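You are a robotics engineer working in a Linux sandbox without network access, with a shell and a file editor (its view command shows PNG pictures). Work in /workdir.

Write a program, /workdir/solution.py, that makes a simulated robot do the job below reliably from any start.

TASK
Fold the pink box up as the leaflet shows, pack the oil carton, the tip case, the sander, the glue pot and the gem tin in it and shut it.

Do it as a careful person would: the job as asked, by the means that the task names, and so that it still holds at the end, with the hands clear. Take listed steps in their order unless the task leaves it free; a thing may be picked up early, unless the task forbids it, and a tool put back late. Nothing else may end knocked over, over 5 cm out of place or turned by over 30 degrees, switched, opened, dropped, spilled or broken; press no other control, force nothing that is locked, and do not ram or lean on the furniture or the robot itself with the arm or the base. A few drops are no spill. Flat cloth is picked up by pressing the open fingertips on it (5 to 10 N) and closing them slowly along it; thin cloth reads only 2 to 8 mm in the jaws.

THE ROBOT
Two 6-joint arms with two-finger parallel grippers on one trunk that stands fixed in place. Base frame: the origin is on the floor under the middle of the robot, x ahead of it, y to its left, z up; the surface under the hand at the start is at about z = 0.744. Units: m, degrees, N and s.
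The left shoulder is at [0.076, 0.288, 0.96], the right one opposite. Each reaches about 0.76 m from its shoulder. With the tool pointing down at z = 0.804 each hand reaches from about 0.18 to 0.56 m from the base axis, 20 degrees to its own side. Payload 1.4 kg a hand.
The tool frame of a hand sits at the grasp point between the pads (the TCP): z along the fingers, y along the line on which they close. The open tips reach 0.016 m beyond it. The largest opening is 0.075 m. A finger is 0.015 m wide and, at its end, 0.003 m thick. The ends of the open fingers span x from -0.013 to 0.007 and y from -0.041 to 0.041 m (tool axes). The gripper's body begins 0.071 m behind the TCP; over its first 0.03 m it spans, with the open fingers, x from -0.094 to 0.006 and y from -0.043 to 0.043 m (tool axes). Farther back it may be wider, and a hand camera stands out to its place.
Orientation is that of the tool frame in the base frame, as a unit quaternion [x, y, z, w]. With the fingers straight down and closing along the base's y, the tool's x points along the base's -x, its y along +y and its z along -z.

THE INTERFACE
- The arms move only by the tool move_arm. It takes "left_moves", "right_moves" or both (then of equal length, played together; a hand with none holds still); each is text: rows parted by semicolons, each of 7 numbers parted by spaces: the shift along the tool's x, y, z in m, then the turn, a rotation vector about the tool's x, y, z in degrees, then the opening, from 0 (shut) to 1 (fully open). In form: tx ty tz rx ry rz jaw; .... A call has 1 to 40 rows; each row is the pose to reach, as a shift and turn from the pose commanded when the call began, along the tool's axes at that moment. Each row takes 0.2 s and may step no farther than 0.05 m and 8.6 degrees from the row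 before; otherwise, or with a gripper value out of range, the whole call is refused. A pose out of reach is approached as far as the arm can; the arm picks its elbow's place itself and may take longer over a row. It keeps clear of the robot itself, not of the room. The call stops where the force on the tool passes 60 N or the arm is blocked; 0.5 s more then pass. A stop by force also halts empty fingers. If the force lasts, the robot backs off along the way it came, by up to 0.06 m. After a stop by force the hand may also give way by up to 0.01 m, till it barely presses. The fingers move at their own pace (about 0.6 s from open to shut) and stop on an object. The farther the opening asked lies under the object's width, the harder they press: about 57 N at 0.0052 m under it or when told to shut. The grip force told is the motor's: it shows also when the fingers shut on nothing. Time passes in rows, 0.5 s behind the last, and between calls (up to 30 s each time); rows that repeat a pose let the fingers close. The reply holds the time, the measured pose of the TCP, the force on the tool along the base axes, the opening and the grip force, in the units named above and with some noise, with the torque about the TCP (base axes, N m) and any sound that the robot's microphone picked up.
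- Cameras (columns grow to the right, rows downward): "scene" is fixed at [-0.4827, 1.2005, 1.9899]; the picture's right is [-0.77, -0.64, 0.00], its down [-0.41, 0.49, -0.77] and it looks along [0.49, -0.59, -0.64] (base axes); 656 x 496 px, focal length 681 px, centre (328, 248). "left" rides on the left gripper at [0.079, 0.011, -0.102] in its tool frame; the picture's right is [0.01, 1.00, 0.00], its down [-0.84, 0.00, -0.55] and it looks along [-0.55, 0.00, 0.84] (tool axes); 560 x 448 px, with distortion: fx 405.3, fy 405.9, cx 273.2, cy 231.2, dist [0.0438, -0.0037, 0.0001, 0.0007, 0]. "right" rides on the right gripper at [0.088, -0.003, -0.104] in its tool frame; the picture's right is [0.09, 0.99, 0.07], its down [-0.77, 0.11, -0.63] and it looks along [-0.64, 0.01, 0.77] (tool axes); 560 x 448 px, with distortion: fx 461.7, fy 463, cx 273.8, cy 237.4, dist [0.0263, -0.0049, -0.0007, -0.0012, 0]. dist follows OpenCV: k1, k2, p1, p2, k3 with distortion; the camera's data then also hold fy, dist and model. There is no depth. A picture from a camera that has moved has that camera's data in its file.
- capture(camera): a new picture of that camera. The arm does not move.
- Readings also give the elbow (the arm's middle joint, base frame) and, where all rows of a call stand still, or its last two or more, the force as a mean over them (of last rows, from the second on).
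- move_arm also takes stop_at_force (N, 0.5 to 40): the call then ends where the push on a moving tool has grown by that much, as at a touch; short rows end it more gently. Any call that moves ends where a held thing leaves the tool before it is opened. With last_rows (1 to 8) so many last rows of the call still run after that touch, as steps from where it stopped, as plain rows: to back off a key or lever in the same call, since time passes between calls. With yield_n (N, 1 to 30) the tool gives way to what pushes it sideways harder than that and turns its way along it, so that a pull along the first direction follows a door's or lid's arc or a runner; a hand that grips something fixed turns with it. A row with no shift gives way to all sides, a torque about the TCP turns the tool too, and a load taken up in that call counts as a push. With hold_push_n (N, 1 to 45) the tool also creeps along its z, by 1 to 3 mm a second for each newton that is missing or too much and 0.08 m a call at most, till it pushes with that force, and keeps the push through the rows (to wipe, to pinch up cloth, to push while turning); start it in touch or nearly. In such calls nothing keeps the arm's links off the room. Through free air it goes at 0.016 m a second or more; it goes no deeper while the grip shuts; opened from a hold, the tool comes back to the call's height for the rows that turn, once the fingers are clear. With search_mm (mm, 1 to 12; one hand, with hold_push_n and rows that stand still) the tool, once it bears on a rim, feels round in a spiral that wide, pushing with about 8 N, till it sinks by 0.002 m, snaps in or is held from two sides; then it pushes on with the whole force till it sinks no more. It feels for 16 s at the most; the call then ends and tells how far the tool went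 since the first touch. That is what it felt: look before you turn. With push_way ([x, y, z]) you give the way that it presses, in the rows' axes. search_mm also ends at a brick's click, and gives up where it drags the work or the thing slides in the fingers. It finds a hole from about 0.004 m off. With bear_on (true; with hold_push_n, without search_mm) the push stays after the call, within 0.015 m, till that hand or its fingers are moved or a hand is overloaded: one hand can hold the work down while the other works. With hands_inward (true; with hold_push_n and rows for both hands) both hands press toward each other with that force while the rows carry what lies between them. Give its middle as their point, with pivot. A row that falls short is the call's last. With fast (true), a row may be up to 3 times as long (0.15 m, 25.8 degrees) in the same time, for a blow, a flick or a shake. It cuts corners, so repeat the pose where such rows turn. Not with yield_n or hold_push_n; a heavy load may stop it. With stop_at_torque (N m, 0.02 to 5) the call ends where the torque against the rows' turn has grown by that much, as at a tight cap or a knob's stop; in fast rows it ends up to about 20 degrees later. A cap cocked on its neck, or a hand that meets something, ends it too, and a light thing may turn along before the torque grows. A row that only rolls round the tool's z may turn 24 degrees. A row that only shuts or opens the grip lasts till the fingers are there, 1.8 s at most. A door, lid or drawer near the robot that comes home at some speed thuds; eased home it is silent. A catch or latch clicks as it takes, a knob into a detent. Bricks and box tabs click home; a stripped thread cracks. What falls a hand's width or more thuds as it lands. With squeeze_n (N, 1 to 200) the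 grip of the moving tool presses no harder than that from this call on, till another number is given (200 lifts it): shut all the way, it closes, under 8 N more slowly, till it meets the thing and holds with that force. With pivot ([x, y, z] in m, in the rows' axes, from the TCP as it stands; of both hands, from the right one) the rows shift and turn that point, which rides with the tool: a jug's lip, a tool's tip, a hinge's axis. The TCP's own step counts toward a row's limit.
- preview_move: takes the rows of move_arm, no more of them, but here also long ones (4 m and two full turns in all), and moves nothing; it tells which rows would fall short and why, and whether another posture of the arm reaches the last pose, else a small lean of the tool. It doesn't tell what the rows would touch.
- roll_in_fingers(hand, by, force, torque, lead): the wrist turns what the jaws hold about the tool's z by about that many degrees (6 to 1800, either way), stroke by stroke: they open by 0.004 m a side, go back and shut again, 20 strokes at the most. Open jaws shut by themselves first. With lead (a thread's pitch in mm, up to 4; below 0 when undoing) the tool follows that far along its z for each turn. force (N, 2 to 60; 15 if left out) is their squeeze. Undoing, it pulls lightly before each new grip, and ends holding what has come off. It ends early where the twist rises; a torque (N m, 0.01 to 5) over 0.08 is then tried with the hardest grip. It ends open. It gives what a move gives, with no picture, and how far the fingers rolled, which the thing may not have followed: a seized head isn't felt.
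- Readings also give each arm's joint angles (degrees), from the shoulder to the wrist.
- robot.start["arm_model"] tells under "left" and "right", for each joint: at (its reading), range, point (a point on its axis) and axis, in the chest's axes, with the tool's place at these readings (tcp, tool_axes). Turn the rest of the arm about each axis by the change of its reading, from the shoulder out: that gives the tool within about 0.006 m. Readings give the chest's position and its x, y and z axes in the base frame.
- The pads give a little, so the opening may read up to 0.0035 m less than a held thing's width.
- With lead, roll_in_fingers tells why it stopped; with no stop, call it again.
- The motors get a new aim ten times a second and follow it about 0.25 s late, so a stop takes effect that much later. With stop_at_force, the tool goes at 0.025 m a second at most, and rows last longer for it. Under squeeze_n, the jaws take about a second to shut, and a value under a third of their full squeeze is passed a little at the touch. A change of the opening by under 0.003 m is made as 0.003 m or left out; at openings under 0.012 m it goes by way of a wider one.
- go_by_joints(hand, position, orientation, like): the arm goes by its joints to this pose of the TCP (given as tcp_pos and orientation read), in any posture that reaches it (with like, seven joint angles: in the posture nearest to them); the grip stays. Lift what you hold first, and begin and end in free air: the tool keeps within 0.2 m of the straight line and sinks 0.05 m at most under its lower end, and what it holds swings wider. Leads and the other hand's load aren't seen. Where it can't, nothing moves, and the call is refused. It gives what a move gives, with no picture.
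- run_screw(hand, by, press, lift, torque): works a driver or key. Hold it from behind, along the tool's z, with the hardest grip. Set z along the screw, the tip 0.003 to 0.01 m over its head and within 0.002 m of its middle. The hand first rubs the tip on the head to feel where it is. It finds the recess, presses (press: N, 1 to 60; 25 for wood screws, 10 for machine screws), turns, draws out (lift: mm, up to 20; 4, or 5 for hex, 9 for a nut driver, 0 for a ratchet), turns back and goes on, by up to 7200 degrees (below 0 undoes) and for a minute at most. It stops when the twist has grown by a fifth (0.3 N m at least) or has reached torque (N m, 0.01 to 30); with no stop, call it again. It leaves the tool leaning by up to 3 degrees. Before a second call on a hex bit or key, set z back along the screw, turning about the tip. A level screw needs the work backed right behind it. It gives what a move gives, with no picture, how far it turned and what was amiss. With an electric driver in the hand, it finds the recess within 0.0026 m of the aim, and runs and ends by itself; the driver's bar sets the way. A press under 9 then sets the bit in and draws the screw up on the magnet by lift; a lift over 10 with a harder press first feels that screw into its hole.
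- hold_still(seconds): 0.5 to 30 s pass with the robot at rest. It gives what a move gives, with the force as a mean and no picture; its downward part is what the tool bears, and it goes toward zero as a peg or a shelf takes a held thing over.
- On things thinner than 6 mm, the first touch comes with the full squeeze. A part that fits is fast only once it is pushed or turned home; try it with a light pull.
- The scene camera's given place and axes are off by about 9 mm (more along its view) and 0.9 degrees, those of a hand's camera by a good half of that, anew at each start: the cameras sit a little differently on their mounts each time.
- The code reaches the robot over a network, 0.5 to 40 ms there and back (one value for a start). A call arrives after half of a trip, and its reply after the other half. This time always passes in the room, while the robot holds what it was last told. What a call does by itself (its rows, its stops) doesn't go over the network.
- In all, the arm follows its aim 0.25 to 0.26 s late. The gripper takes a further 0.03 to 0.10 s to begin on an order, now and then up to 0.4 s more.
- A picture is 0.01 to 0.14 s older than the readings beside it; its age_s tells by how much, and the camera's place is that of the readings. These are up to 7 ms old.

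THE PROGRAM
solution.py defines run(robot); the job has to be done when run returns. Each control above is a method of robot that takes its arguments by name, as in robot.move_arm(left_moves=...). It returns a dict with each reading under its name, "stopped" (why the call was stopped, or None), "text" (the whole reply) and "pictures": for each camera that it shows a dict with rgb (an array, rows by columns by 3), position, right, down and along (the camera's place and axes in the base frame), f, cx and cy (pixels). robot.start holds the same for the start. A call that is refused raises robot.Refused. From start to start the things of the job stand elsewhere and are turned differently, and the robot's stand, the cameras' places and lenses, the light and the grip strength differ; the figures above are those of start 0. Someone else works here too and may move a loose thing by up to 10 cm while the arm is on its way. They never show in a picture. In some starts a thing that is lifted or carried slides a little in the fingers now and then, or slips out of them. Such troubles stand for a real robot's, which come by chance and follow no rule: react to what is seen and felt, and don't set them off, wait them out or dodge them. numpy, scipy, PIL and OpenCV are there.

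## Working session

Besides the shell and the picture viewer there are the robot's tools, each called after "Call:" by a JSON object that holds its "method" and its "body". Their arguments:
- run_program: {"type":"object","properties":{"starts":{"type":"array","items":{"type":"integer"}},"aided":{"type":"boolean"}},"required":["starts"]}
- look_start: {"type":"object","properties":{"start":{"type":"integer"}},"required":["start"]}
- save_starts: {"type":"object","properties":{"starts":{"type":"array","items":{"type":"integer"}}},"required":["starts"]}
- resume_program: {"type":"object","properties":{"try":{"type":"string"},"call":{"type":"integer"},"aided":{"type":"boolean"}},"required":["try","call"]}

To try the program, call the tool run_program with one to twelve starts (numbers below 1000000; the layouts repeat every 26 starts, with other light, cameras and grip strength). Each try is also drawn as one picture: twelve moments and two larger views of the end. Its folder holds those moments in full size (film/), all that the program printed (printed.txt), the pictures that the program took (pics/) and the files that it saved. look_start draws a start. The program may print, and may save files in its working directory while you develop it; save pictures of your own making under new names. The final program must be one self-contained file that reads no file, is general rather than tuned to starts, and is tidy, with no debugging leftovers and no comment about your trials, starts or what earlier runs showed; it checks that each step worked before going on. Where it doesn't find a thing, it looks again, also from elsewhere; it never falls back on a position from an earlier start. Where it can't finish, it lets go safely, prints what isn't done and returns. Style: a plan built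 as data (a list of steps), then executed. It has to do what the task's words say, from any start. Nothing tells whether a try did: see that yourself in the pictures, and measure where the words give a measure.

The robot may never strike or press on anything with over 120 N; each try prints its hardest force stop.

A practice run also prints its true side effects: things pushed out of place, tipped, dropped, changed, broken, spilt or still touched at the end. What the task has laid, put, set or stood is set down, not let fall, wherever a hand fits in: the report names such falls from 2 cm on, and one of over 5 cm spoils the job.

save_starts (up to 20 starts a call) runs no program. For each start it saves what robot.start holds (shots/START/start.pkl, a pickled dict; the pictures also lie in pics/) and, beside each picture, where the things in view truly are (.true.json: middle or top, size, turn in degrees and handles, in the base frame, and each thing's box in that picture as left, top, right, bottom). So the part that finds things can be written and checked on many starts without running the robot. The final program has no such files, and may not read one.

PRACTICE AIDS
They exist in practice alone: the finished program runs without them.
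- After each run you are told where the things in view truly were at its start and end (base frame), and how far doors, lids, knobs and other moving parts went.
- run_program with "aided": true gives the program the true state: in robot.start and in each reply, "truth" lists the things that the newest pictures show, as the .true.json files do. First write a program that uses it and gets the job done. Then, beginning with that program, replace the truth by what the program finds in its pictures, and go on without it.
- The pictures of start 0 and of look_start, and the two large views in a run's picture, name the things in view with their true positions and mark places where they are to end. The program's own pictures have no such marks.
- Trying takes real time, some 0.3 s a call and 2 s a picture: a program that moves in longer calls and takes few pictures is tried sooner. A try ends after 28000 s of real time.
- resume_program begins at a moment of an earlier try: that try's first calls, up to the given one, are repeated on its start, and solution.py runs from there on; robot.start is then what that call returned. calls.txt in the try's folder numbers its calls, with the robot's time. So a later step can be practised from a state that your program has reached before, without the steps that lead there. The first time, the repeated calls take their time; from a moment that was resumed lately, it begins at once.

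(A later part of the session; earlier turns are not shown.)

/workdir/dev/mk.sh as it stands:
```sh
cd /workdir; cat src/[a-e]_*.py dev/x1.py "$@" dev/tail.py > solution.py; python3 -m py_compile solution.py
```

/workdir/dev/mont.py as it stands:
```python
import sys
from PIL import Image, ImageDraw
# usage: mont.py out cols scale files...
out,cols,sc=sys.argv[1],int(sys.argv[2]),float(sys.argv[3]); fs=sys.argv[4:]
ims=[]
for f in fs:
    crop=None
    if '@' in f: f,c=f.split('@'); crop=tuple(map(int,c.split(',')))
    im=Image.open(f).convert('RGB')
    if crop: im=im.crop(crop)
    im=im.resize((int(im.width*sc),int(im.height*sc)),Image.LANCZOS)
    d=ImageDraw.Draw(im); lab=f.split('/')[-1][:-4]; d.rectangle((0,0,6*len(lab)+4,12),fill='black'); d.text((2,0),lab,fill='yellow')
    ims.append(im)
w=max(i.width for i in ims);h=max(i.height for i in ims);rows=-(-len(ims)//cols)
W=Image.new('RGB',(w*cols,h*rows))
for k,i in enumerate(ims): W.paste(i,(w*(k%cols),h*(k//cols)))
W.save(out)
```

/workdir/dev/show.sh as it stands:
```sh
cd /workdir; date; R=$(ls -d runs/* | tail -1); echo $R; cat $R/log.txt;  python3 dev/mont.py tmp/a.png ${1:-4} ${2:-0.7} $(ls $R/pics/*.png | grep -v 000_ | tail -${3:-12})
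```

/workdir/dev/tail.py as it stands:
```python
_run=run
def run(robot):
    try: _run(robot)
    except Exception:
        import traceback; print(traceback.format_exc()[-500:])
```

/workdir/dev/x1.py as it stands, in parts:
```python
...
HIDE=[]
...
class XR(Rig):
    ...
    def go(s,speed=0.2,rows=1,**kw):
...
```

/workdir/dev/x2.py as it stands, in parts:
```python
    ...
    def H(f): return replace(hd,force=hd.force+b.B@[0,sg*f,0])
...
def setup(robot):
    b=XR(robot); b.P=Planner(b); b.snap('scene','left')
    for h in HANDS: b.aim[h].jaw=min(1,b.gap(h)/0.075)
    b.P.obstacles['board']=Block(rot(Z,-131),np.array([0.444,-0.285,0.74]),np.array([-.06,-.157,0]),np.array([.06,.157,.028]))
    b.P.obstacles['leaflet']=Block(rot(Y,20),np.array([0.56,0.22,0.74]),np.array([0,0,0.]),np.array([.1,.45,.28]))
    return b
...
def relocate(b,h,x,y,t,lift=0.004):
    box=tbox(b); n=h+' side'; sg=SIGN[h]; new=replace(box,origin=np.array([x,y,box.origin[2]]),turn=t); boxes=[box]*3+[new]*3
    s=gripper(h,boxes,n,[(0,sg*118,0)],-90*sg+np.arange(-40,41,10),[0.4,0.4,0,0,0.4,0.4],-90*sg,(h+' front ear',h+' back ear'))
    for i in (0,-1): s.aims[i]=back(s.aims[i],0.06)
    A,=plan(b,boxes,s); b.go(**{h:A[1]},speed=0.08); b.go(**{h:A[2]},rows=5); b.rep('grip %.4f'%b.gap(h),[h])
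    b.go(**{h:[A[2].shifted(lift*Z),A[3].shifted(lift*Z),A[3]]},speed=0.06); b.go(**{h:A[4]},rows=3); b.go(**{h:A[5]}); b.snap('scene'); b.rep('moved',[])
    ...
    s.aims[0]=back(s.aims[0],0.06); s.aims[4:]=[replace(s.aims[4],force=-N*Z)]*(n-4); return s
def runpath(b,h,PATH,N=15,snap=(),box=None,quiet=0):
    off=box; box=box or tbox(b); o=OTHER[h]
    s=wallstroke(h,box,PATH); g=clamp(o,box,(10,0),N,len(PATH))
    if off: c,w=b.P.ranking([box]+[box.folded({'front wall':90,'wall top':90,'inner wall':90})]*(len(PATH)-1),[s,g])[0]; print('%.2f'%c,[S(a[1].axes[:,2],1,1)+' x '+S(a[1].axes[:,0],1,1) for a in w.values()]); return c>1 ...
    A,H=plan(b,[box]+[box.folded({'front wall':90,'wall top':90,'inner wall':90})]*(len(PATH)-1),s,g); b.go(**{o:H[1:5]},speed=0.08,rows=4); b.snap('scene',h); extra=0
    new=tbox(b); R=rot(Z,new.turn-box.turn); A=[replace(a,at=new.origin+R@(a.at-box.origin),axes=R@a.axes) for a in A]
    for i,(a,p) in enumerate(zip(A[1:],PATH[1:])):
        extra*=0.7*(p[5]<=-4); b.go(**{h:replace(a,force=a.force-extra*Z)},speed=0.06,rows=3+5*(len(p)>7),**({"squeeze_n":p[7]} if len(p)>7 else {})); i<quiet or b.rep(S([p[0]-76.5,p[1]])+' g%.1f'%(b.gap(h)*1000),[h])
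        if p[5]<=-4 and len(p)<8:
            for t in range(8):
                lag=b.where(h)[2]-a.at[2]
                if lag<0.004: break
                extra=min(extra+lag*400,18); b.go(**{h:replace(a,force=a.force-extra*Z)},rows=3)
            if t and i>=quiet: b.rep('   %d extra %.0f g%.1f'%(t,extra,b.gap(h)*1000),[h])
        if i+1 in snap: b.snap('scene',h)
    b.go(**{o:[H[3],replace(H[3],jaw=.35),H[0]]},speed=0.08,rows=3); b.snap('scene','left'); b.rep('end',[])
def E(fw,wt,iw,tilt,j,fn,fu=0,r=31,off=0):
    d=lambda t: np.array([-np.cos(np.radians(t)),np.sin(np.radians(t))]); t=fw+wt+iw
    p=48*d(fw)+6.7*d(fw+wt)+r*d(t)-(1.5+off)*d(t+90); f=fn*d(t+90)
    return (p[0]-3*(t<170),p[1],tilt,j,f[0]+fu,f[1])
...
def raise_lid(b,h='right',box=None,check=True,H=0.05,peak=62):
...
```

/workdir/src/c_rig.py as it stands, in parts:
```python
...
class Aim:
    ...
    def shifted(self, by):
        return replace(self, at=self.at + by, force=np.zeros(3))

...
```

```bash
cd /workdir && cat > dev/e25.py <<'EOF'
HIDE+=['LBE','RBE','LS','LFE','RFE']
def G(t,f,d,tilt=12): return (-102.5*np.cos(np.radians(t))+2,102.5*np.sin(np.radians(t))-d,tilt,45,f,0,-1)
PATH=[(-118,70,10,45,0,0,-1),(-116,15,10,45,0,0,-1),(-116,0,10,45,0,-3,-1),(-108,0,10,45,1,-.7,-1),(-102,0,10,45,3,-.7,-1),(-102,0,10,45,10,-3,-1),G(10,10,0,10),G(20,10,3,10),G(30,8,6,12),G(45,5,10,15),G(60,3,14,15),G(75,2,20,15),G(88,2,24,15),G(60,0,24,15),G(35,0,15,15),
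E(45,0,0,20,0,0,off=20),E(45,0,0,20,0,1),E(65,2,2,20,0,2),E(85,5,5,20,0,3),E(91,14,12,20,0,5),E(91,30,14,20,20,5),E(91,50,12,20,40,4),E(91,70,12,20,55,5,2),E(91,90,12,20,55,6,2),E(91,110,12,20,55,8,3),
(10,28,0,0,0,0,0,200),(3,27,0,0,0,0,0,200),(3,27,0,0,0,0,0,200)]+[(3,27,18,0,0,0,0,200),(3,27,0,22,0,0,0,200),(3,27,-14,22,0,0,0,200),(3,27,-14,0,0,0,0,200)]*2+[(3,25,0,75,0,0,0),(3,90,0,75,0,0,0)]
def run(robot):
    b=setup(robot); runpath(b,'right',PATH,quiet=6)
EOF
bash dev/mk.sh dev/x2.py dev/e25.py
```

```text
(no output)
```

Call:
{"method": "resume_program", "body": {"try": "057_start15", "call": 171, "aided": true}}

```text
start 15: the program ran to its end; ended at 336 s after 47 calls; force stops 0; side effects: none; picture: runs/058_start15/film.png
truly, at the start (base frame, m): pink box middle [0.407, 0.054, 0.741], turned -92.0 degrees; oil carton middle [0.534, -0.373, 0.757], turned 80.0 degrees; pink box inside top [0.409, 0.054, 0.742], turned -92.0 degrees; tip case middle [0.472, -0.321, 0.756], turned 96.0 degrees; sander middle [0.426, -0.288, 0.757], turned 80.0 degrees; glue pot middle [0.368, -0.253, 0.757], turned 171.0 degrees; gem tin middle [0.367, -0.18, 0.758], turned -13.0 degrees; pink box wall top middle [0.279, 0.059, 0.741], turned to -0.0 degrees (shut 90.0, open 0.0); pink box inner wall middle [0.252, 0.06, 0.741], turned to 0.0 degrees (shut 90.0, open 0.0); pink box front wall middle [0.307, 0.058, 0.741], turned to -0.0 degrees (shut 90.0, open 0.0); pink box right front ear middle [0.301, -0.063, 0.741], turned to -0.0 degrees (shut 90.0, open 0.0); kit goods board middle [0.444, -0.285, 0.744], turned -131.0 degrees; pink box right side middle [0.403, -0.066, 0.741], turned to 0.0 degrees (shut 90.0, open 0.0);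 pink box left front ear middle [0.309, 0.178, 0.741], turned to -0.0 degrees (shut 90.0, open 0.0); pink box left side middle [0.412, 0.175, 0.741], turned to 0.0 degrees (shut 90.0, open 0.0); pink box back wall middle [0.508, 0.051, 0.741], turned to -0.0 degrees (shut 90.0, open 0.0)
truly, at the end (base frame, m): pink box middle [0.479, 0.067, 0.741], turned -86.0 degrees; pink box inside top [0.481, 0.067, 0.742], turned -86.0 degrees; sander middle [0.426, -0.288, 0.757], turned 80.0 degrees; glue pot middle [0.368, -0.253, 0.757], turned 171.0 degrees; pink box left side middle [0.471, 0.165, 0.765], turned to 85.4 degrees (shut 90.0, open 0.0); pink box right front ear middle [0.406, -0.01, 0.768], turned to 78.9 degrees (shut 90.0, open 0.0); pink box front wall middle [0.378, 0.06, 0.742], turned to 3.0 degrees (shut 90.0, open 0.0); pink box left back ear middle [0.547, 0.144, 0.767], turned to 89.7 degrees (shut 90.0, open 0.0); pink box left front ear middle [0.4, 0.131, 0.767], turned to 88.3 degrees (shut 90.0, open 0.0); pink box wall top middle [0.351, 0.058, 0.743], turned to 0.2 degrees (shut 90.0, open 0.0); pink box right side middle [0.486, -0.032, 0.765], turned to 82.6 degrees (shut 90.0, open 0.0); pink box inner wall middle [0.324, 0.056, 0.745], turned to 0.0 degrees (shut 90.0, open 0.0); pink box right back ear middle [0.556, 0.0, 0.768], turned to 93.7 degrees (shut 90.0, open 0.0); pink box back wall middle [0.579, 0.075, 0.741], turned to -0.0 degrees (shut 90.0, open 0.0); pink box left lid wing middle [0.669, 0.192, 0.741], turned to 0.1 degrees (shut 90.0, open 0.0); pink box lid middle [0.675, 0.082, 0.741], turned to 0.0 degrees (shut 90.0, open 0.0)
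truly, parts that move: pink box wall top turns from 90 (shut) to 0 (open) degrees: -0 at the start, -1.2 to 11.9 on the way, 0.2 at the end; pink box inner wall turns from 90 (shut) to 0 (open) degrees: 0 at the start, -0.8 to 10.7 on the way, 0 at the end; pink box front wall turns from 90 (shut) to 0 (open) degrees: -0 at the start, -0 to 14.1 on the way, 3 at the end; pink box right front ear turns from 90 (shut) to 0 (open) degrees: -0 at the start, -0 to 88.3 on the way, 78.9 at the end; pink box right side turns from 90 (shut) to 0 (open) degrees: 0 at the start, 0 to 82.6 on the way, 82.6 at the end; pink box left front ear turns from 90 (shut) to 0 (open) degrees: -0 at the start, -0 to 88.4 on the way, 88.3 at the end; pink box left side turns from 90 (shut) to 0 (open) degrees: 0 at the start, 0 to 89.3 on the way, 85.4 at the end; pink box back wall turns from 90 (shut) to 0 (open) degrees: -0 at the start, -0 to 0.3 on the way, -0 at the end
```

```bash
cd /workdir && bash dev/show.sh
```

```text
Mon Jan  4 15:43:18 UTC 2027
runs/058_start15
plan 0.17 (1.1s) r at -170,-20,20 z 0.1,0.5,-0.9 x 0.1,-0.9,-0.5 l at 10,103,24 z 0.0,-0.3,-1.0 x -1.0,-0.0,-0.0
-171,32 g46.2 r -138,-29,42 F10,4,4 box 9,4,1 y6 t0 | RS=82 FW=9 WT=9 IW=8
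-163,45 g46.2 r -133,-29,55 F7,1,1 box 9,4,1 y6 t0 | RS=82 FW=14 WT=12 IW=11
-147,62 g45.6 r -105,-21,85 F2,1,2 box 9,4,1 y6 t0 | RS=82 FW=3
-126,75 g45.6 r -84,-18,96 F4,2,0 box 9,4,1 y6 t0 | RS=82 FW=3
-101,79 g45.6 r -65,-19,96 F8,6,-1 box 9,4,1 y6 t0 | RS=82 FW=3
-78,78 g45.6 r -42,-19,96 F4,2,0 box 9,4,1 y6 t0 | RS=82 FW=3
-126,65 g45.6 r -104,-18,78 F-7,-6,2 box 9,4,1 y6 t0 | RS=82 FW=3
-158,44 g45.6 r -136,-19,56 F-2,-2,1 box 9,4,1 y6 t0 | RS=82 FW=3
-155,45 g0.0 r -155,-19,51 F-1,-2,0 box 9,4,1 y6 t0 | RS=82 FW=3
-141,60 g0.0 r -134,-16,72 F1,-1,1 box 9,4,1 y6 t0 | RS=82 FW=3
-115,78 g0.0 r -100,-15,97 F5,4,-1 box 9,4,1 y6 t0 | RS=82 FW=3
-82,86 g0.0 r -64,-20,100 F5,4,-1 box 9,4,1 y6 t0 | RS=82 FW=3
-64,83 g0.0 r -44,-26,93 F6,6,-0 box 9,4,1 y6 t0 | RS=82 FW=3
-54,77 g20.3 r -52,-32,71 F5,2,-0 box 9,4,1 y6 t0 | RS=82 FW=3
-47,68 g40.0 r -66,-32,53 F4,6,-1 box 8,4,1 y6 t0 | RS=82 FW=3
-39,55 g54.8 r -68,-37,33 F1,-1,-4 box 8,4,1 y6 t0 | RS=82 FW=3
-38,42 g54.5 r -78,-39,16 F-1,1,-6 box 8,4,1 y6 t0 | RS=82
-43,30 g54.3 r -79,-38,14 F3,5,-14 box 8,4,1 y6 t0 | RS=82
-66,28 g0.0 r -66,-19,33 F8,3,1 box 8,4,1 y5 t0 | RS=83 FW=3
-74,27 g0.0 r -73,-19,33 F-2,-2,0 box 8,4,1 y5 t0 | RS=83 FW=3
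-74,27 g0.0 r -73,-19,33 F-3,-0,0 box 8,4,1 y5 t0 | RS=83 FW=3
-74,27 g0.0 r -73,-18,33 F-4,-1,-0 box 8,4,1 y5 t0 | RS=83 FW=3
-74,27 g21.9 r -74,-19,32 F7,4,-2 box 8,3,1 y5 t0 | RS=83 FW=3
-74,27 g21.9 r -73,-19,32 F-0,-0,-2 box 8,3,1 y5 t0 | RS=83 FW=3
-74,27 g0.0 r -74,-19,31 F0,0,0 box 8,3,1 y5 t0 | RS=83 FW=3
-74,27 g0.0 r -73,-19,33 F-3,-2,1 box 8,3,1 y5 t0 | RS=83 FW=3
-74,27 g21.9 r -74,-18,32 F10,5,-1 box 8,3,1 y5 t0 | RS=83 FW=3
-74,27 g21.9 r -73,-18,32 F4,2,1 box 8,3,1 y5 t0 | RS=83 FW=3
-74,27 g0.0 r -74,-18,32 F0,0,-1 box 8,3,1 y5 t0 | RS=83 FW=3
-74,25 g74.5 r -71,-19,32 F-5,-4,2 box 8,3,1 y5 t0 | RS=83 FW=3
-74,90 g74.5 r -73,-20,98 F8,6,2 box 8,3,1 y5 t0 | RS=83 FW=3
end box 6,3,1 y4 t0 | RS=83 FW=3
```

```bash
cd /workdir
python3 - <<'EOF'
s=open('dev/x2.py').read()
s=s.replace("def runpath(b,h,PATH,N=15,snap=(),box=None,quiet=0):","def runpath(b,h,PATH,N=15,snap=(),box=None,quiet=0,lifts={}):")
s=s.replace("""        extra*=0.7*(p[5]<=-4); b.go""","""        if i+1 in lifts: b.go(**{o:H[3].shifted(lifts[i+1]*Z) if lifts[i+1] else H[4]},speed=0.06,rows=3)
        extra*=0.7*(p[5]<=-4); b.go""")
open('dev/x2.py','w').write(s)
EOF
cat > dev/e25.py <<'EOF'
HIDE+=['LBE','RBE','LS','LFE','RFE']
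def G(t,f,d,tilt=12): return (-102.5*np.cos(np.radians(t))+2+d*np.tan(np.radians(tilt)),102.5*np.sin(np.radians(t))-d,tilt,45,f,0,-1)
PATH=[(-118,70,18,45,0,0,-1),(-116,3,18,45,0,0,-1),(-100,1,18,45,1,0,-1),(-95,1,18,45,3,0,-1),G(12,6,18,18),G(20,7,18,18),G(30,7,18,18),G(45,4,18,18),G(60,3,18,15),G(75,2,20,15),G(88,2,24,15),G(60,0,24,15),G(35,0,15,15),
E(45,0,0,20,0,0,off=20),E(45,0,0,20,0,1),E(65,2,2,20,0,2),E(85,5,5,20,0,3),E(91,14,12,20,0,5),E(91,30,14,20,20,5),E(91,50,12,20,40,4),E(91,70,12,20,55,5,2),E(91,90,12,20,55,6,2),E(91,110,12,20,55,8,3),
(10,28,0,0,0,0,0,200),(3,27,0,0,0,0,0,200),(3,27,0,0,0,0,0,200)]+[(3,27,18,0,0,0,0,200),(3,27,0,22,0,0,0,200),(3,27,-14,22,0,0,0,200),(3,27,-14,0,0,0,0,200)]*2+[(3,25,0,75,0,0,0),(3,90,0,75,0,0,0)]
def run(robot):
    b=setup(robot); runpath(b,'right',PATH,quiet=0,lifts={1:0.04,4:0},snap=(1,3))
EOF
bash dev/mk.sh dev/x2.py dev/e25.py
```

```text
(no output)
```

Call:
{"method": "resume_program", "body": {"try": "057_start15", "call": 171, "aided": true}}

```text
start 15: the program ran to its end; ended at 337 s after 51 calls; force stops 0; side effects: none; picture: runs/059_start15/film.png
truly, at the start (base frame, m): pink box middle [0.407, 0.054, 0.741], turned -92.0 degrees; oil carton middle [0.534, -0.373, 0.757], turned 80.0 degrees; pink box inside top [0.409, 0.054, 0.742], turned -92.0 degrees; tip case middle [0.472, -0.321, 0.756], turned 96.0 degrees; sander middle [0.426, -0.288, 0.757], turned 80.0 degrees; glue pot middle [0.368, -0.253, 0.757], turned 171.0 degrees; gem tin middle [0.367, -0.18, 0.758], turned -13.0 degrees; pink box wall top middle [0.279, 0.059, 0.741], turned to -0.0 degrees (shut 90.0, open 0.0); pink box inner wall middle [0.252, 0.06, 0.741], turned to 0.0 degrees (shut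 90.0, open 0.0); pink box front wall middle [0.307, 0.058, 0.741], turned to -0.0 degrees (shut 90.0, open 0.0); pink box right front ear middle [0.301, -0.063, 0.741], turned to -0.0 degrees (shut 90.0, open 0.0); kit goods board middle [0.444, -0.285, 0.744], turned -131.0 degrees; pink box right side middle [0.403, -0.066, 0.741], turned to 0.0 degrees (shut 90.0, open 0.0); pink box left front ear middle [0.309, 0.178, 0.741], turned to -0.0 degrees (shut 90.0, open 0.0); pink box left side middle [0.412, 0.175, 0.741], turned to 0.0 degrees (shut 90.0, open 0.0); pink box back wall middle [0.508, 0.051, 0.741], turned to -0.0 degrees (shut 90.0, open 0.0)
truly, at the end (base frame, m): pink box middle [0.496, 0.069, 0.741], turned -87.0 degrees; pink box inside top [0.498, 0.069, 0.742], turned -87.0 degrees; sander middle [0.426, -0.288, 0.757], turned 80.0 degrees; glue pot middle [0.368, -0.253, 0.757], turned 171.0 degrees; pink box inner wall middle [0.365, 0.062, 0.797], turned to 1.6 degrees (shut 90.0, open 0.0); pink box wall top middle [0.383, 0.063, 0.777], turned to 1.8 degrees (shut 90.0, open 0.0); pink box left side middle [0.49, 0.167, 0.765], turned to 85.4 degrees (shut 90.0, open 0.0); pink box right front ear middle [0.426, -0.006, 0.769], turned to 87.3 degrees (shut 90.0, open 0.0); pink box front wall middle [0.402, 0.064, 0.758], turned to 44.9 degrees (shut 90.0, open 0.0); pink box left front ear middle [0.418, 0.134, 0.767], turned to 88.3 degrees (shut 90.0, open 0.0); pink box left back ear middle [0.565, 0.145, 0.767], turned to 89.6 degrees (shut 90.0, open 0.0); pink box right side middle [0.502, -0.031, 0.765], turned to 81.1 degrees (shut 90.0, open 0.0); pink box right back ear middle [0.572, 0.0, 0.769], turned to 93.7 degrees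 (shut 90.0, open 0.0); pink box back wall middle [0.597, 0.075, 0.741], turned to -0.0 degrees (shut 90.0, open 0.0); pink box left lid wing middle [0.689, 0.191, 0.741], turned to 0.2 degrees (shut 90.0, open 0.0); pink box lid middle [0.692, 0.08, 0.741], turned to 0.0 degrees (shut 90.0, open 0.0)
truly, parts that move: pink box wall top turns from 90 (shut) to 0 (open) degrees: -0 at the start, -7.1 to 12.1 on the way, 1.8 at the end; pink box inner wall turns from 90 (shut) to 0 (open) degrees: 0 at the start, -12.5 to 16.9 on the way, 1.6 at the end; pink box front wall turns from 90 (shut) to 0 (open) degrees: -0 at the start, -1.9 to 90.8 on the way, 44.9 at the end; pink box right front ear turns from 90 (shut) to 0 (open) degrees: -0 at the start, -0 to 92.3 on the way, 87.3 at the end; pink box right side turns from 90 (shut) to 0 (open) degrees: 0 at the start, 0 to 82.2 on the way, 81.1 at the end; pink box left front ear turns from 90 (shut) to 0 (open) degrees: -0 at the start, -0 to 94.7 on the way, 88.3 at the end; pink box left side turns from 90 (shut) to 0 (open) degrees: 0 at the start, 0 to 90.3 on the way, 85.4 at the end; pink box back wall turns from 90 (shut) to 0 (open) degrees: -0 at the start, -0.9 to 0.3 on the way, -0 at the end
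```

```bash
cd /workdir && bash dev/show.sh 3 0.8 6
```

```text
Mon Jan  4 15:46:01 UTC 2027
runs/059_start15
plan 0.17 (1.1s) r at -171,-20,11 z 0.3,0.5,-0.8 x 0.2,-0.9,-0.5 l at 10,103,24 z 0.0,-0.3,-1.0 x -1.0,-0.0,-0.0
-192,3 g45.6 r -171,-19,14 F1,-2,-6 box 1,2,24 y2 t11 | RS=82 FW=-2
-176,1 g45.6 r -160,-19,14 F3,2,-4 box 3,2,23 y2 t11 | RS=82 FW=-2
-172,1 g45.9 r -145,-20,14 F8,6,-3 box 10,2,23 y3 t11 | RS=82
-169,3 g46.2 r -143,-21,15 F5,2,-4 box 10,4,1 y4 t0 | RS=82 FW=4 WT=3 IW=2
-165,17 g46.2 r -139,-22,30 F5,-2,-3 box 11,5,1 y4 t0 | RS=82 FW=9 WT=7 IW=6
-157,33 g46.2 r -131,-22,48 F8,2,2 box 11,5,1 y4 t0 | RS=82 FW=15 WT=12 IW=11
-141,54 g45.9 r -119,-22,67 F3,-0,1 box 11,5,1 y4 t0 | RS=82 FW=28 WT=12 IW=11
-121,71 g45.9 r -99,-21,83 F5,2,-1 box 11,5,1 y4 t0 | RS=82 FW=44 WT=12 IW=11
-96,79 g45.9 r -75,-20,92 F6,3,-2 box 11,5,1 y4 t0 | RS=82 FW=63 WT=8 IW=7
-72,78 g45.6 r -45,-18,97 F-2,-1,-2 box 11,5,1 y4 t0 | RS=82 FW=86 WT=7 IW=6
-119,65 g45.6 r -100,-20,76 F-2,-4,0 box 11,5,1 y4 t0 | RS=82 FW=53 WT=3 IW=2
-154,44 g45.6 r -132,-18,57 F-4,-2,1 box 11,5,1 y4 t0 | RS=82 FW=40
-155,45 g2.4 r -135,-14,64 F-5,-3,1 box 9,5,1 y3 t0 | RS=82 FW=34 WT=10 IW=17
-141,60 g2.2 r -125,-15,73 F-2,-3,6 box 8,5,1 y3 t0 | RS=82 FW=45 WT=6 IW=11
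-115,78 g2.2 r -110,-19,82 F4,1,4 box 10,4,2 y4 t1 | RS=82 FW=58 WT=2 IW=5
-82,86 g2.2 r -90,-20,89 F8,4,-1 box 10,4,1 y4 t0 | RS=82 FW=78 WT=-3 IW=-6
-64,83 g2.2 r -76,-20,90 F14,10,-6 box 11,4,1 y4 t0 | RS=82 FW=91 WT=-7 IW=-12
-54,77 g20.5 r -62,-24,74 F5,1,-2 box 11,4,1 y4 t0 | RS=82 FW=87 WT=3 IW=3
-47,68 g39.7 r -73,-30,50 F-0,0,-3 box 11,4,1 y4 t0 | RS=82 FW=64 IW=2
-39,55 g55.6 r -70,-34,33 F-0,-1,-2 box 11,4,1 y4 t0 | RS=82 FW=56 IW=2
-38,42 g55.4 r -81,-42,13 F7,4,-7 box 11,4,1 y4 t0 | RS=82 FW=48 IW=2
-43,30 g55.1 r -84,-39,12 F4,5,-12 box 10,4,1 y4 t0 | RS=82 FW=48 IW=2
-66,28 g33.8 r -75,-38,22 F5,5,-2 box 8,4,1 y3 t0 | RS=81 FW=68 WT=7 IW=7
-74,27 g33.8 r -77,-36,23 F-8,-4,2 box 8,4,1 y3 t0 | RS=81 FW=67 WT=7 IW=7
-74,27 g33.8 r -77,-36,23 F-3,-0,1 box 8,4,1 y3 t0 | RS=81 FW=67 WT=7 IW=7
-74,27 g33.8 r -78,-36,22 F-3,-3,2 box 8,4,1 y3 t0 | RS=81 FW=55 WT=4 IW=4
-74,27 g33.8 r -76,-37,22 F4,3,-1 box 8,4,1 y2 t0 | RS=81 FW=67 WT=6 IW=7
-74,27 g33.8 r -76,-36,24 F5,4,-0 box 6,5,1 y2 t0 | RS=81 FW=78 WT=8 IW=9
-74,27 g33.8 r -76,-35,24 F3,3,0 box 6,5,1 y1 t0 | RS=81 FW=78 WT=8 IW=9
-74,27 g33.8 r -78,-34,23 F3,3,1 box 6,5,1 y2 t0 | RS=81 FW=58 WT=3 IW=3
-74,27 g33.8 r -78,-35,23 F3,3,-1 box 6,5,1 y2 t0 | RS=81 FW=68 WT=6 IW=6
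-74,27 g33.8 r -76,-34,24 F12,8,-1 box 6,5,1 y1 t0 | RS=81 FW=79 WT=8 IW=8
-74,27 g33.8 r -77,-33,25 F3,3,-0 box 6,5,1 y1 t0 | RS=81 FW=79 WT=8 IW=8
-74,25 g75.1 r -74,-20,31 F-9,-6,2 box 6,5,1 y1 t0 | RS=81 FW=63 WT=4 IW=4
-74,90 g75.1 r -76,-21,94 F-8,-5,1 box 6,5,1 y1 t0 | RS=81 FW=66 WT=3 IW=2
end box 24,4,1 y3 t0 | RS=81 FW=45 WT=2 IW=2
```

```bash
cd /workdir
cat > dev/e26.py <<'EOF'
HIDE+=['LBE','RBE','LS','LFE','RFE']
PATH=[(-85,100,20,0,0,0),E(45,0,0,20,0,0,off=20),E(45,0,0,20,0,1),E(65,2,2,20,0,2),E(85,5,5,20,0,3),E(91,14,12,20,0,5),E(91,30,14,20,20,5),E(91,50,12,20,40,4),E(91,70,12,20,55,5,2),E(91,90,12,20,55,6,2),E(91,110,12,20,55,8,3),
(10,28,0,0,0,0,0,200),(3,27,0,0,0,0,0,200),(3,27,0,0,0,0,0,200)]+[(3,27,18,0,0,0,0,200),(3,27,0,22,0,0,0,200),(3,27,-14,22,0,0,0,200),(3,27,-14,0,0,0,0,200)]*2+[(3,25,0,75,0,0,0),(3,90,0,75,0,0,0)]
def run(robot):
    b=setup(robot); runpath(b,'right',PATH,quiet=3)
EOF
bash dev/mk.sh dev/x2.py dev/e26.py; tail -2 runs/059_start15/calls.txt
```

```text
221 336.5 s capture
222 336.5 s capture
```

Call:
{"method": "resume_program", "body": {"try": "059_start15", "call": 222, "aided": true}}

```text
start 15: the program ran to its end; ended at 387 s after 34 calls; force stops 0; side effects: none; picture: runs/060_start15/film.png
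truly, at the start (base frame, m): pink box middle [0.407, 0.054, 0.741], turned -92.0 degrees; oil carton middle [0.534, -0.373, 0.757], turned 80.0 degrees; pink box inside top [0.409, 0.054, 0.742], turned -92.0 degrees; tip case middle [0.472, -0.321, 0.756], turned 96.0 degrees; sander middle [0.426, -0.288, 0.757], turned 80.0 degrees; glue pot middle [0.368, -0.253, 0.757], turned 171.0 degrees; gem tin middle [0.367, -0.18, 0.758], turned -13.0 degrees; pink box wall top middle [0.279, 0.059, 0.741], turned to -0.0 degrees (shut 90.0, open 0.0); pink box inner wall middle [0.252, 0.06, 0.741], turned to 0.0 degrees (shut 90.0, open 0.0); pink box front wall middle [0.307, 0.058, 0.741], turned to -0.0 degrees (shut 90.0, open 0.0); pink box right front ear middle [0.301, -0.063, 0.741], turned to -0.0 degrees (shut 90.0, open 0.0); kit goods board middle [0.444, -0.285, 0.744], turned -131.0 degrees; pink box right side middle [0.403, -0.066, 0.741], turned to 0.0 degrees (shut 90.0, open 0.0); pink box left front ear middle [0.309, 0.178, 0.741], turned to -0.0 degrees (shut 90.0, open 0.0); pink box left side middle [0.412, 0.175, 0.741], turned to 0.0 degrees (shut 90.0, open 0.0); pink box back wall middle [0.508, 0.051, 0.741], turned to -0.0 degrees (shut 90.0, open 0.0)
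truly, at the end (base frame, m): pink box middle [0.498, 0.065, 0.741], turned -86.0 degrees; pink box inside top [0.499, 0.065, 0.742], turned -86.0 degrees; pink box inner wall middle [0.416, 0.059, 0.79], turned to 68.2 degrees (shut 90.0, open 0.0); pink box left side middle [0.49, 0.163, 0.765], turned to 86.1 degrees (shut 90.0, open 0.0); pink box wall top middle [0.393, 0.057, 0.782], turned to 48.7 degrees (shut 90.0, open 0.0); pink box front wall middle [0.407, 0.058, 0.76], turned to 52.0 degrees (shut 90.0, open 0.0); pink box left front ear middle [0.419, 0.128, 0.767], turned to 87.9 degrees (shut 90.0, open 0.0); pink box left back ear middle [0.566, 0.142, 0.766], turned to 89.6 degrees (shut 90.0, open 0.0); pink box right side middle [0.505, -0.033, 0.765], turned to 86.4 degrees (shut 90.0, open 0.0); pink box right back ear middle [0.574, 0.0, 0.766], turned to 93.6 degrees (shut 90.0, open 0.0); pink box back wall middle [0.598, 0.073, 0.741], turned to -0.0 degrees (shut 90.0, open 0.0); pink box left lid wing middle [0.688, 0.19, 0.741], turned to 0.3 degrees (shut 90.0, open 0.0); pink box lid middle [0.693, 0.08, 0.741], turned to 0.0 degrees (shut 90.0, open 0.0); pink box right lid wing middle [0.705, -0.03, 0.741], turned to 0.4 degrees (shut 90.0, open 0.0); leaflet middle [0.646, 0.432, 0.872], turned -87.0 degrees; pink box lid flap middle [0.784, 0.086, 0.741], turned to 0.0 degrees (shut 90.0, open 0.0)
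truly, parts that move: pink box wall top turns from 90 (shut) to 0 (open) degrees: -0 at the start, -7.1 to 92.6 on the way, 48.7 at the end; pink box inner wall turns from 90 (shut) to 0 (open) degrees: 0 at the start, -12.5 to 126.1 on the way, 68.2 at the end; pink box front wall turns from 90 (shut) to 0 (open) degrees: -0 at the start, -1.9 to 91.2 on the way, 52 at the end; pink box right front ear turns from 90 (shut) to 0 (open) degrees: -0 at the start, -0 to 98.7 on the way, 86.4 at the end; pink box right side turns from 90 (shut) to 0 (open) degrees: 0 at the start, 0 to 89.5 on the way, 86.4 at the end; pink box left front ear turns from 90 (shut) to 0 (open) degrees: -0 at the start, -0 to 107.3 on the way, 87.9 at the end; pink box left side turns from 90 (shut) to 0 (open) degrees: 0 at the start, 0 to 90.3 on the way, 86.1 at the end; pink box back wall turns from 90 (shut) to 0 (open) degrees: -0 at the start, -0.9 to 0.4 on the way, -0 at the end
```

```bash
cd /workdir && bash dev/show.sh 3 0.8 6
```

```text
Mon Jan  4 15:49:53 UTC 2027
runs/060_start15
plan 0.19 (0.7s) r at -155,-20,47 z 0.3,0.5,-0.8 x 0.2,-0.9,-0.5 l at 10,98,25 z 0.2,-0.1,-1.0 x -1.0,-0.1,-0.2
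-82,86 g0.0 r -74,-19,95 F9,5,0 box 0,0,1 y4 t0 | RS=81 FW=90 WT=6 IW=5
-64,83 g0.0 r -59,-20,90 F13,5,-1 box 0,0,1 y4 t0 | RS=81 FW=91 WT=17 IW=15
-54,77 g20.3 r -59,-21,82 F3,-0,-5 box 3,-0,1 y5 t0 | RS=81 FW=91 WT=26 IW=16
-47,68 g40.2 r -58,-20,71 F-3,-2,-4 box 4,-0,1 y6 t0 | RS=81 FW=91 WT=40 IW=16
-39,55 g55.1 r -56,-21,54 F6,4,-5 box 4,-0,1 y6 t0 | RS=84 FW=91 WT=60 IW=17
   1 extra 3 g55.4 r -56,-21,49 F1,-1,-7 box 4,-0,1 y6 t0 | RS=85 FW=91 WT=65 IW=17
-38,42 g55.4 r -59,-19,34 F2,2,-6 box 4,-0,1 y6 t0 | RS=89 FW=90 WT=86 IW=17
-43,30 g55.4 r -65,-18,22 F-2,-1,-7 box 4,-0,1 y6 t0 | RS=89 FW=89 WT=91 IW=29
-66,28 g18.9 r -67,-21,28 F16,6,1 box 4,-1,3 y6 t1 | RS=90 FW=89 WT=93 IW=68
-74,27 g17.3 r -68,-20,28 F-2,-2,3 box 4,-1,2 y6 t1 | RS=90 FW=89 WT=86 IW=78
-74,27 g16.7 r -68,-20,28 F-2,-1,3 box 4,-1,2 y6 t1 | RS=90 FW=89 WT=85 IW=80
-74,27 g16.2 r -78,-23,26 F-9,-6,2 box -4,-9,1 y3 t0 | RS=89 FW=89 WT=56 IW=111
-74,27 g22.1 r -75,-24,31 F11,6,-1 box -4,-9,1 y3 t0 | RS=88 FW=88 WT=70 IW=85
-74,27 g22.1 r -76,-23,33 F-9,-5,0 box -4,-9,1 y3 t0 | RS=88 FW=90 WT=76 IW=88
-74,27 g12.7 r -79,-24,33 F2,2,-2 box -2,-8,1 y4 t0 | RS=88 FW=90 WT=68 IW=112
-74,27 g14.0 r -76,-22,34 F-9,-3,-0 box -2,-8,1 y4 t0 | RS=88 FW=90 WT=37 IW=126
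-74,27 g22.1 r -72,-21,34 F7,4,-3 box -2,-8,1 y4 t0 | RS=88 FW=88 WT=63 IW=90
-74,27 g22.1 r -75,-21,35 F8,4,-0 box -2,-8,1 y4 t0 | RS=88 FW=89 WT=70 IW=94
-74,27 g12.2 r -77,-21,37 F-1,-1,-4 box -1,-8,1 y4 t0 | RS=88 FW=90 WT=67 IW=113
-74,25 g75.1 r -72,-18,34 F-6,-4,1 box -1,-8,1 y4 t0 | RS=87 FW=55 WT=49 IW=68
-74,90 g75.1 r -70,-18,99 F1,-1,5 box -1,-8,1 y4 t0 | RS=86 FW=52 WT=49 IW=68
end box -0,-6,1 y4 t0 | RS=86 FW=52 WT=49 IW=68
```

```bash
cd /workdir
cat > dev/e26.py <<'EOF'
HIDE+=['LBE','RBE','LS','LFE','RFE']
PATH=[(-85,100,20,0,0,0),E(45,0,0,20,0,0,off=20),E(45,0,0,20,0,1),E(65,2,2,20,0,2),E(85,5,5,20,0,3),E(91,14,12,20,0,5),E(91,30,14,20,20,5),E(91,50,12,20,40,4),E(91,70,12,15,55,5,2),E(91,90,12,10,55,6,2),E(91,100,22,5,55,8,3),
(10,27,0,0,0,0,0,200),(5,27,0,0,0,0,0,200),(3,27,14,0,0,0,0,200)]+[(3,27,0,0,0,-3,0,200),(3,27,-18,0,0,-3,0,200),(3,27,0,22,0,0,0,200),(3,27,14,22,0,0,0,200),(3,27,14,0,0,0,0,200)]*2+[(3,27,-12,0,0,-3,0,200),(3,25,0,75,0,0,0),(3,90,0,75,0,0,0)]
def run(robot):
    b=setup(robot); runpath(b,'right',PATH,quiet=9)
    HIDE[:]=['LS','RS','LFE','RFE','FW','WT','IW']
    if 'click' in b.heard: relocate(b,'left',0.335,0.13,0); raise_lid(b)
EOF
bash dev/mk.sh dev/x2.py dev/e26.py
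```

```text
(no output)
```

Call:
{"method": "resume_program", "body": {"try": "059_start15", "call": 222, "aided": true}}

```text
start 15: the program ran to its end; ended at 440 s after 73 calls; force stops 0; side effects: none; picture: runs/061_start15/film.png
truly, at the start (base frame, m): pink box middle [0.407, 0.054, 0.741], turned -92.0 degrees; oil carton middle [0.534, -0.373, 0.757], turned 80.0 degrees; pink box inside top [0.409, 0.054, 0.742], turned -92.0 degrees; tip case middle [0.472, -0.321, 0.756], turned 96.0 degrees; sander middle [0.426, -0.288, 0.757], turned 80.0 degrees; glue pot middle [0.368, -0.253, 0.757], turned 171.0 degrees; gem tin middle [0.367, -0.18, 0.758], turned -13.0 degrees; pink box wall top middle [0.279, 0.059, 0.741], turned to -0.0 degrees (shut 90.0, open 0.0); pink box inner wall middle [0.252, 0.06, 0.741], turned to 0.0 degrees (shut 90.0, open 0.0); pink box front wall middle [0.307, 0.058, 0.741], turned to -0.0 degrees (shut 90.0, open 0.0); pink box right front ear middle [0.301, -0.063, 0.741], turned to -0.0 degrees (shut 90.0, open 0.0); kit goods board middle [0.444, -0.285, 0.744], turned -131.0 degrees; pink box right side middle [0.403, -0.066, 0.741], turned to 0.0 degrees (shut 90.0, open 0.0); pink box left front ear middle [0.309, 0.178, 0.741], turned to -0.0 degrees (shut 90.0, open 0.0); pink box left side middle [0.412, 0.175, 0.741], turned to 0.0 degrees (shut 90.0, open 0.0); pink box back wall middle [0.508, 0.051, 0.741], turned to -0.0 degrees (shut 90.0, open 0.0)
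truly, at the end (base frame, m): pink box middle [0.347, 0.128, 0.741], turned -89.0 degrees; tip case middle [0.472, -0.321, 0.756], turned 96.0 degrees; sander middle [0.426, -0.288, 0.757], turned 80.0 degrees; glue pot middle [0.368, -0.253, 0.757], turned 171.0 degrees; gem tin middle [0.367, -0.18, 0.758], turned -13.0 degrees; pink box left front ear middle [0.272, 0.194, 0.764], turned to 89.6 degrees (shut 90.0, open 0.0); pink box wall top middle [0.273, 0.127, 0.789], turned to 90.2 degrees (shut 90.0, open 0.0); pink box left side middle [0.345, 0.225, 0.765], turned to 90.7 degrees (shut 90.0, open 0.0); pink box front wall middle [0.27, 0.127, 0.765], turned to 89.4 degrees (shut 90.0, open 0.0); pink box inner wall middle [0.277, 0.127, 0.765], turned to 89.0 degrees (shut 90.0, open 0.0); pink box left back ear middle [0.419, 0.199, 0.764], turned to 89.3 degrees (shut 90.0, open 0.0); pink box right back ear middle [0.42, 0.06, 0.765], turned to 93.3 degrees (shut 90.0, open 0.0); pink box right side middle [0.349, 0.032, 0.765], turned to 89.7 degrees (shut 90.0, open 0.0); pink box right lid wing middle [0.548, 0.022, 0.741], turned to 0.9 degrees (shut 90.0, open 0.0); pink box back wall middle [0.448, 0.13, 0.741], turned to 0.0 degrees (shut 90.0, open 0.0); pink box lid middle [0.543, 0.132, 0.741], turned to -0.0 degrees (shut 90.0, open 0.0)
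truly, parts that move: pink box wall top turns from 90 (shut) to 0 (open) degrees: -0 at the start, -0 to 94.2 on the way, 90.2 at the end; pink box inner wall turns from 90 (shut) to 0 (open) degrees: 0 at the start, 0 to 105.7 on the way, 89 at the end; pink box front wall turns from 90 (shut) to 0 (open) degrees: -0 at the start, -0 to 91.2 on the way, 89.4 at the end; pink box right front ear turns from 90 (shut) to 0 (open) degrees: -0 at the start, -0 to 98.7 on the way, 89.6 at the end; pink box right side turns from 90 (shut) to 0 (open) degrees: 0 at the start, 0 to 89.8 on the way, 89.7 at the end; pink box left front ear turns from 90 (shut) to 0 (open) degrees: -0 at the start, -0 to 105.6 on the way, 89.6 at the end; pink box left side turns from 90 (shut) to 0 (open) degrees: 0 at the start, 0 to 90.7 on the way, 90.7 at the end; pink box back wall turns from 90 (shut) to 0 (open) degrees: -0 at the start, -0.5 to 0.3 on the way, 0 at the end
```

```bash
cd /workdir && bash dev/show.sh 4 0.7 12
```

```text
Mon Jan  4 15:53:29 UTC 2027
runs/061_start15
plan 0.19 (0.9s) r at -155,-20,47 z 0.3,0.5,-0.8 x 0.2,-0.9,-0.5 l at 10,98,25 z 0.2,-0.1,-1.0 x -1.0,-0.1,-0.2
-42,31 g55.1 r -70,-20,26 F3,2,-5 box 4,-0,1 y6 t0 | RS=89 FW=89 WT=91 IW=40
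-66,27 g17.5 r -68,-20,31 F14,5,-1 box 4,-0,3 y6 t1 | RS=89 FW=89 WT=92 IW=69
-72,27 g16.7 r -68,-19,31 F-2,-1,2 box 4,-0,2 y6 t1 | RS=89 FW=89 WT=88 IW=74
-74,27 g14.3 r -76,-21,30 F-7,-5,1 box -1,-5,1 y4 t0 | RS=89 FW=89 WT=65 IW=104
-74,27 g10.8 r -76,-23,29 F6,1,-3 box -1,-5,1 y4 t0 | RS=88 FW=90 WT=69 IW=105
  !! heard: click, click
-74,27 g13.0 r -70,-23,31 F20,7,-4 box 7,-2,2 y6 t1 | RS=89 FW=91 WT=82 IW=98
-74,27 g21.6 r -69,-17,37 F-6,-4,1 box 6,-1,1 y6 t0 | RS=89 FW=90 WT=73 IW=106
-74,27 g21.6 r -69,-19,37 F2,1,-2 box 6,-1,1 y6 t0 | RS=89 FW=90 WT=73 IW=106
-74,27 g13.8 r -69,-18,37 F-0,-0,0 box 6,-1,1 y6 t0 | RS=89 FW=90 WT=73 IW=105
-74,27 g9.2 r -71,-20,36 F5,3,-4 box 5,-1,1 y6 t0 | RS=89 FW=90 WT=93 IW=88
-74,27 g12.2 r -71,-20,37 F12,7,-5 box 6,-1,2 y6 t1 | RS=90 FW=91 WT=94 IW=86
-74,27 g22.1 r -70,-18,36 F-3,-1,-0 box 6,-1,1 y6 t0 | RS=90 FW=89 WT=87 IW=92
-74,27 g22.1 r -69,-17,36 F-3,-1,-0 box 5,-1,2 y6 t0 | RS=90 FW=89 WT=87 IW=92
-74,27 g13.5 r -71,-18,36 F-2,-2,0 box 4,-2,1 y5 t0 | RS=90 FW=89 WT=88 IW=92
-74,27 g10.5 r -72,-20,37 F12,5,-4 box 4,-2,2 y5 t1 | RS=90 FW=90 WT=94 IW=86
-74,25 g75.1 r -68,-16,37 F-6,-2,-0 box 4,-2,2 y5 t1 | RS=90 FW=89 WT=93 IW=86
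-74,90 g75.1 r -71,-18,100 F2,1,2 box 4,-2,2 y5 t1 | RS=90 FW=89 WT=93 IW=86
end box 3,-1,1 y5 t0 | RS=90 FW=89 WT=93 IW=86
plan 0.00 (0.0s) l at -0,97,23 z 0.0,-0.0,-1.0 x -1.0,-0.1,-0.0
grip 0.0022 l -0,96,23 F6,-2,-2 box 1,2,2 y6 t1 | LBE=90 RBE=94
moved box -157,73,2 y0 t1 | LBE=90 RBE=94
plan 4.92 (1.9s) r at 220,-159,38 z 0.1,0.8,-0.5 x -1.0,0.1,-0.1 l at -74,52,28 z 0.0,-0.5,-0.9 x -0.0,-0.9,0.5
3 r 225,-156,49 F1,-0,-0 box -2,1,43 y1 t2 | LBE=89 LID=-2
5 r 237,-101,31 F-14,-3,5 box 1,12,36 y3 t4 | LBE=89 RBE=93
7 r 236,-96,40 F-1,0,1 box 7,1,0 y1 t0 | LBE=89 RBE=93
8 r 200,-89,110 F-14,-4,4 box 7,1,0 y1 t0 | LBE=89 RBE=93
9 r 149,-95,146 F-8,-3,2 box 7,1,0 y1 t0 | LBE=89 RBE=93
10 r 61,-97,159 F-6,-1,1 box 7,1,0 y1 t0 | LBE=89 RBE=93
11 r -0,-102,130 F-8,-2,2 box 7,1,0 y1 t0 | LBE=89 RBE=93
12 r -25,-105,92 F-1,1,-2 box 7,1,0 y1 t0 | LBE=89 RBE=93
rest box 10,0,0 y1 t0 | LBE=89 RBE=93
```

View /workdir/tmp/a.png

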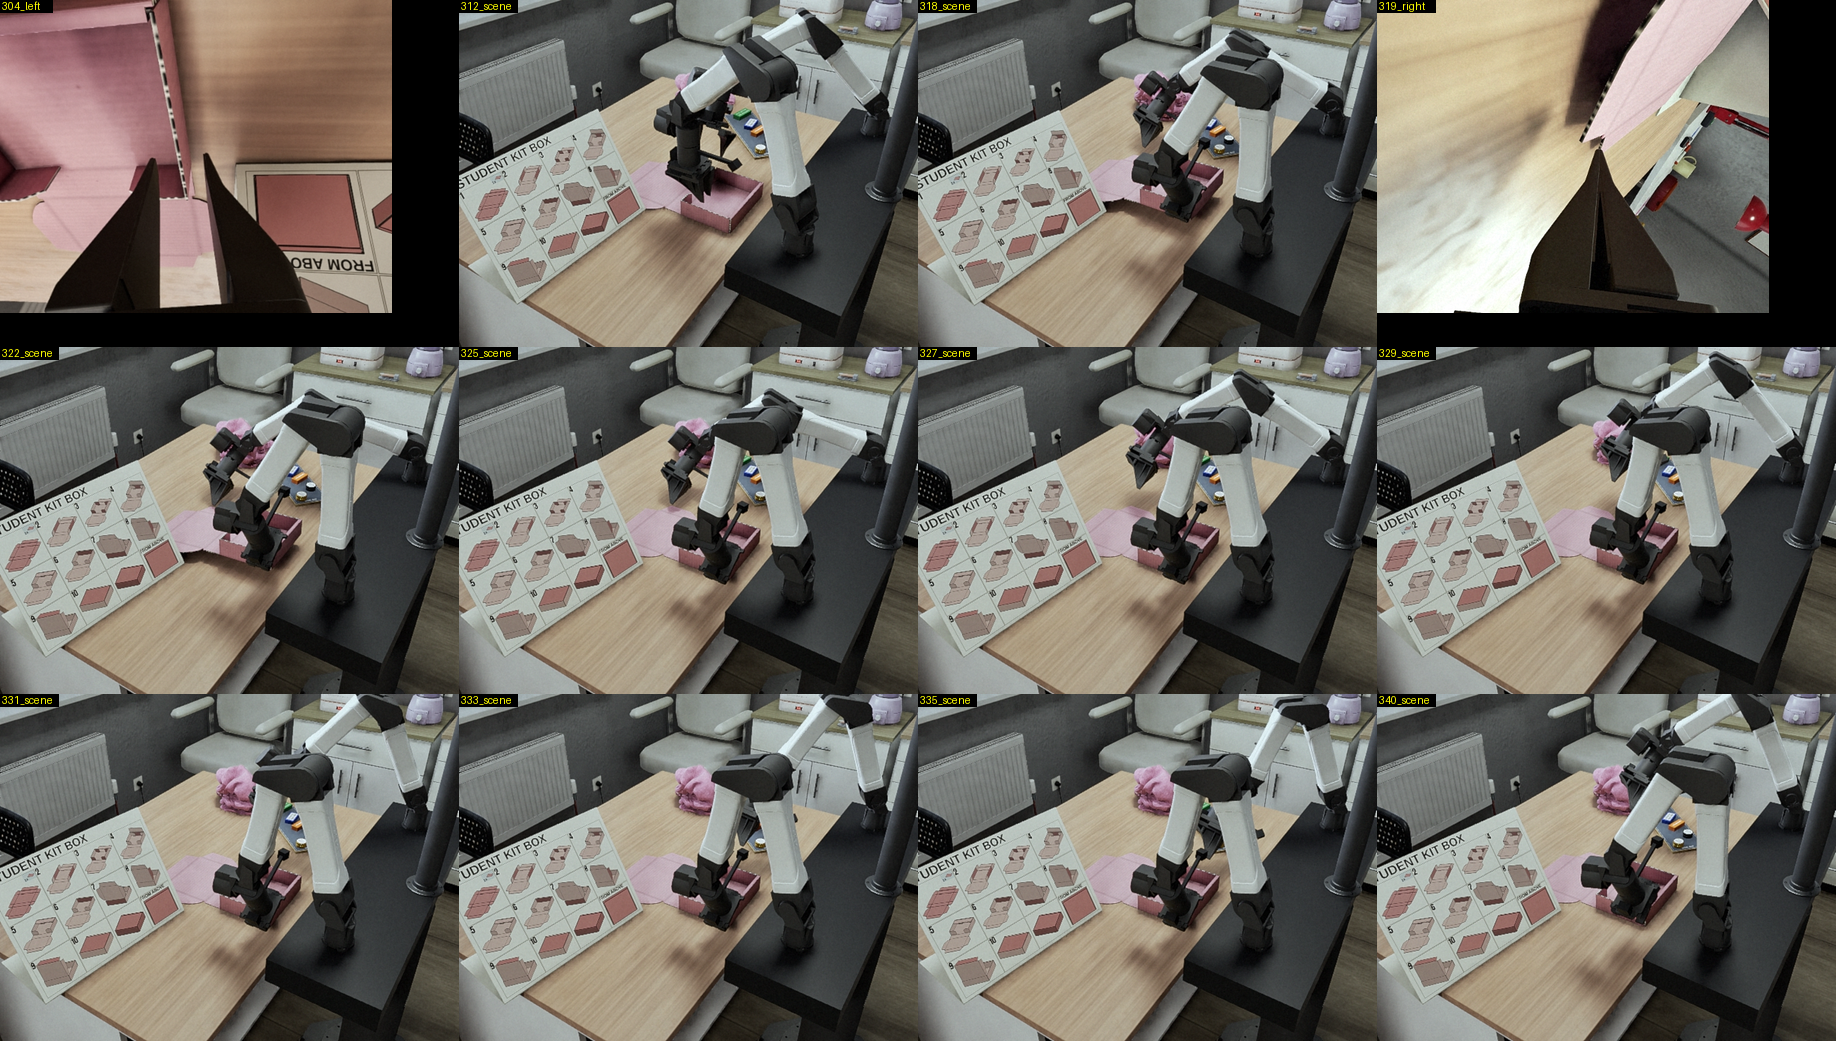

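```bash
cd /workdir
sed -n '25,50p' runs/061_start15/calls.txt | cut -c1-60 | tr '\n' ';'; head -3 runs/061_start15/calls.txt; sed -n '250,275p' runs/061_start15/calls.txt | tr '\n' ';'
```

```text
25 40.3 s move_arm;26 40.3 s capture;27 41.6 s move_arm;28 42.5 s move_arm;29 45.6 s move_arm;30 49.6 s move_arm;31 50.7 s move_arm;32 51.6 s move_arm;33 52.5 s move_arm;34 55.5 s move_arm;35 57.8 s move_arm;36 58.7 s move_arm;37 60.5 s move_arm;38 64.0 s move_arm;39 72.5 s hold_still;40 74.6 s move_arm;41 75.7 s move_arm;42 77.5 s move_arm;43 81.4 s move_arm;44 81.4 s capture;45 81.4 s capture;46 82.7 s preview_move;47 85.6 s move_arm;48 86.5 s move_arm;49 87.5 s move_arm;50 88.6 s move_arm;1 0.0 s capture
2 0.1 s capture
3 1.8 s move_arm
250 379.3 s move_arm;251 381.9 s move_arm;252 384.1 s move_arm;253 386.8 s move_arm;254 388.9 s move_arm;255 390.0 s move_arm;256 391.8 s move_arm;257 394.7 s move_arm;258 394.7 s capture;259 394.7 s capture;260 394.8 s preview_move;261 396.7 s move_arm;262 398.0 s move_arm;263 399.6 s move_arm;264 403.5 s move_arm;265 405.0 s move_arm;266 406.0 s move_arm;267 406.0 s capture;268 408.0 s preview_move;269 412.8 s move_arm;270 414.1 s move_arm;271 416.2 s move_arm;272 417.5 s move_arm;273 417.5 s capture;274 417.5 s capture;275 419.1 s move_arm;
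```

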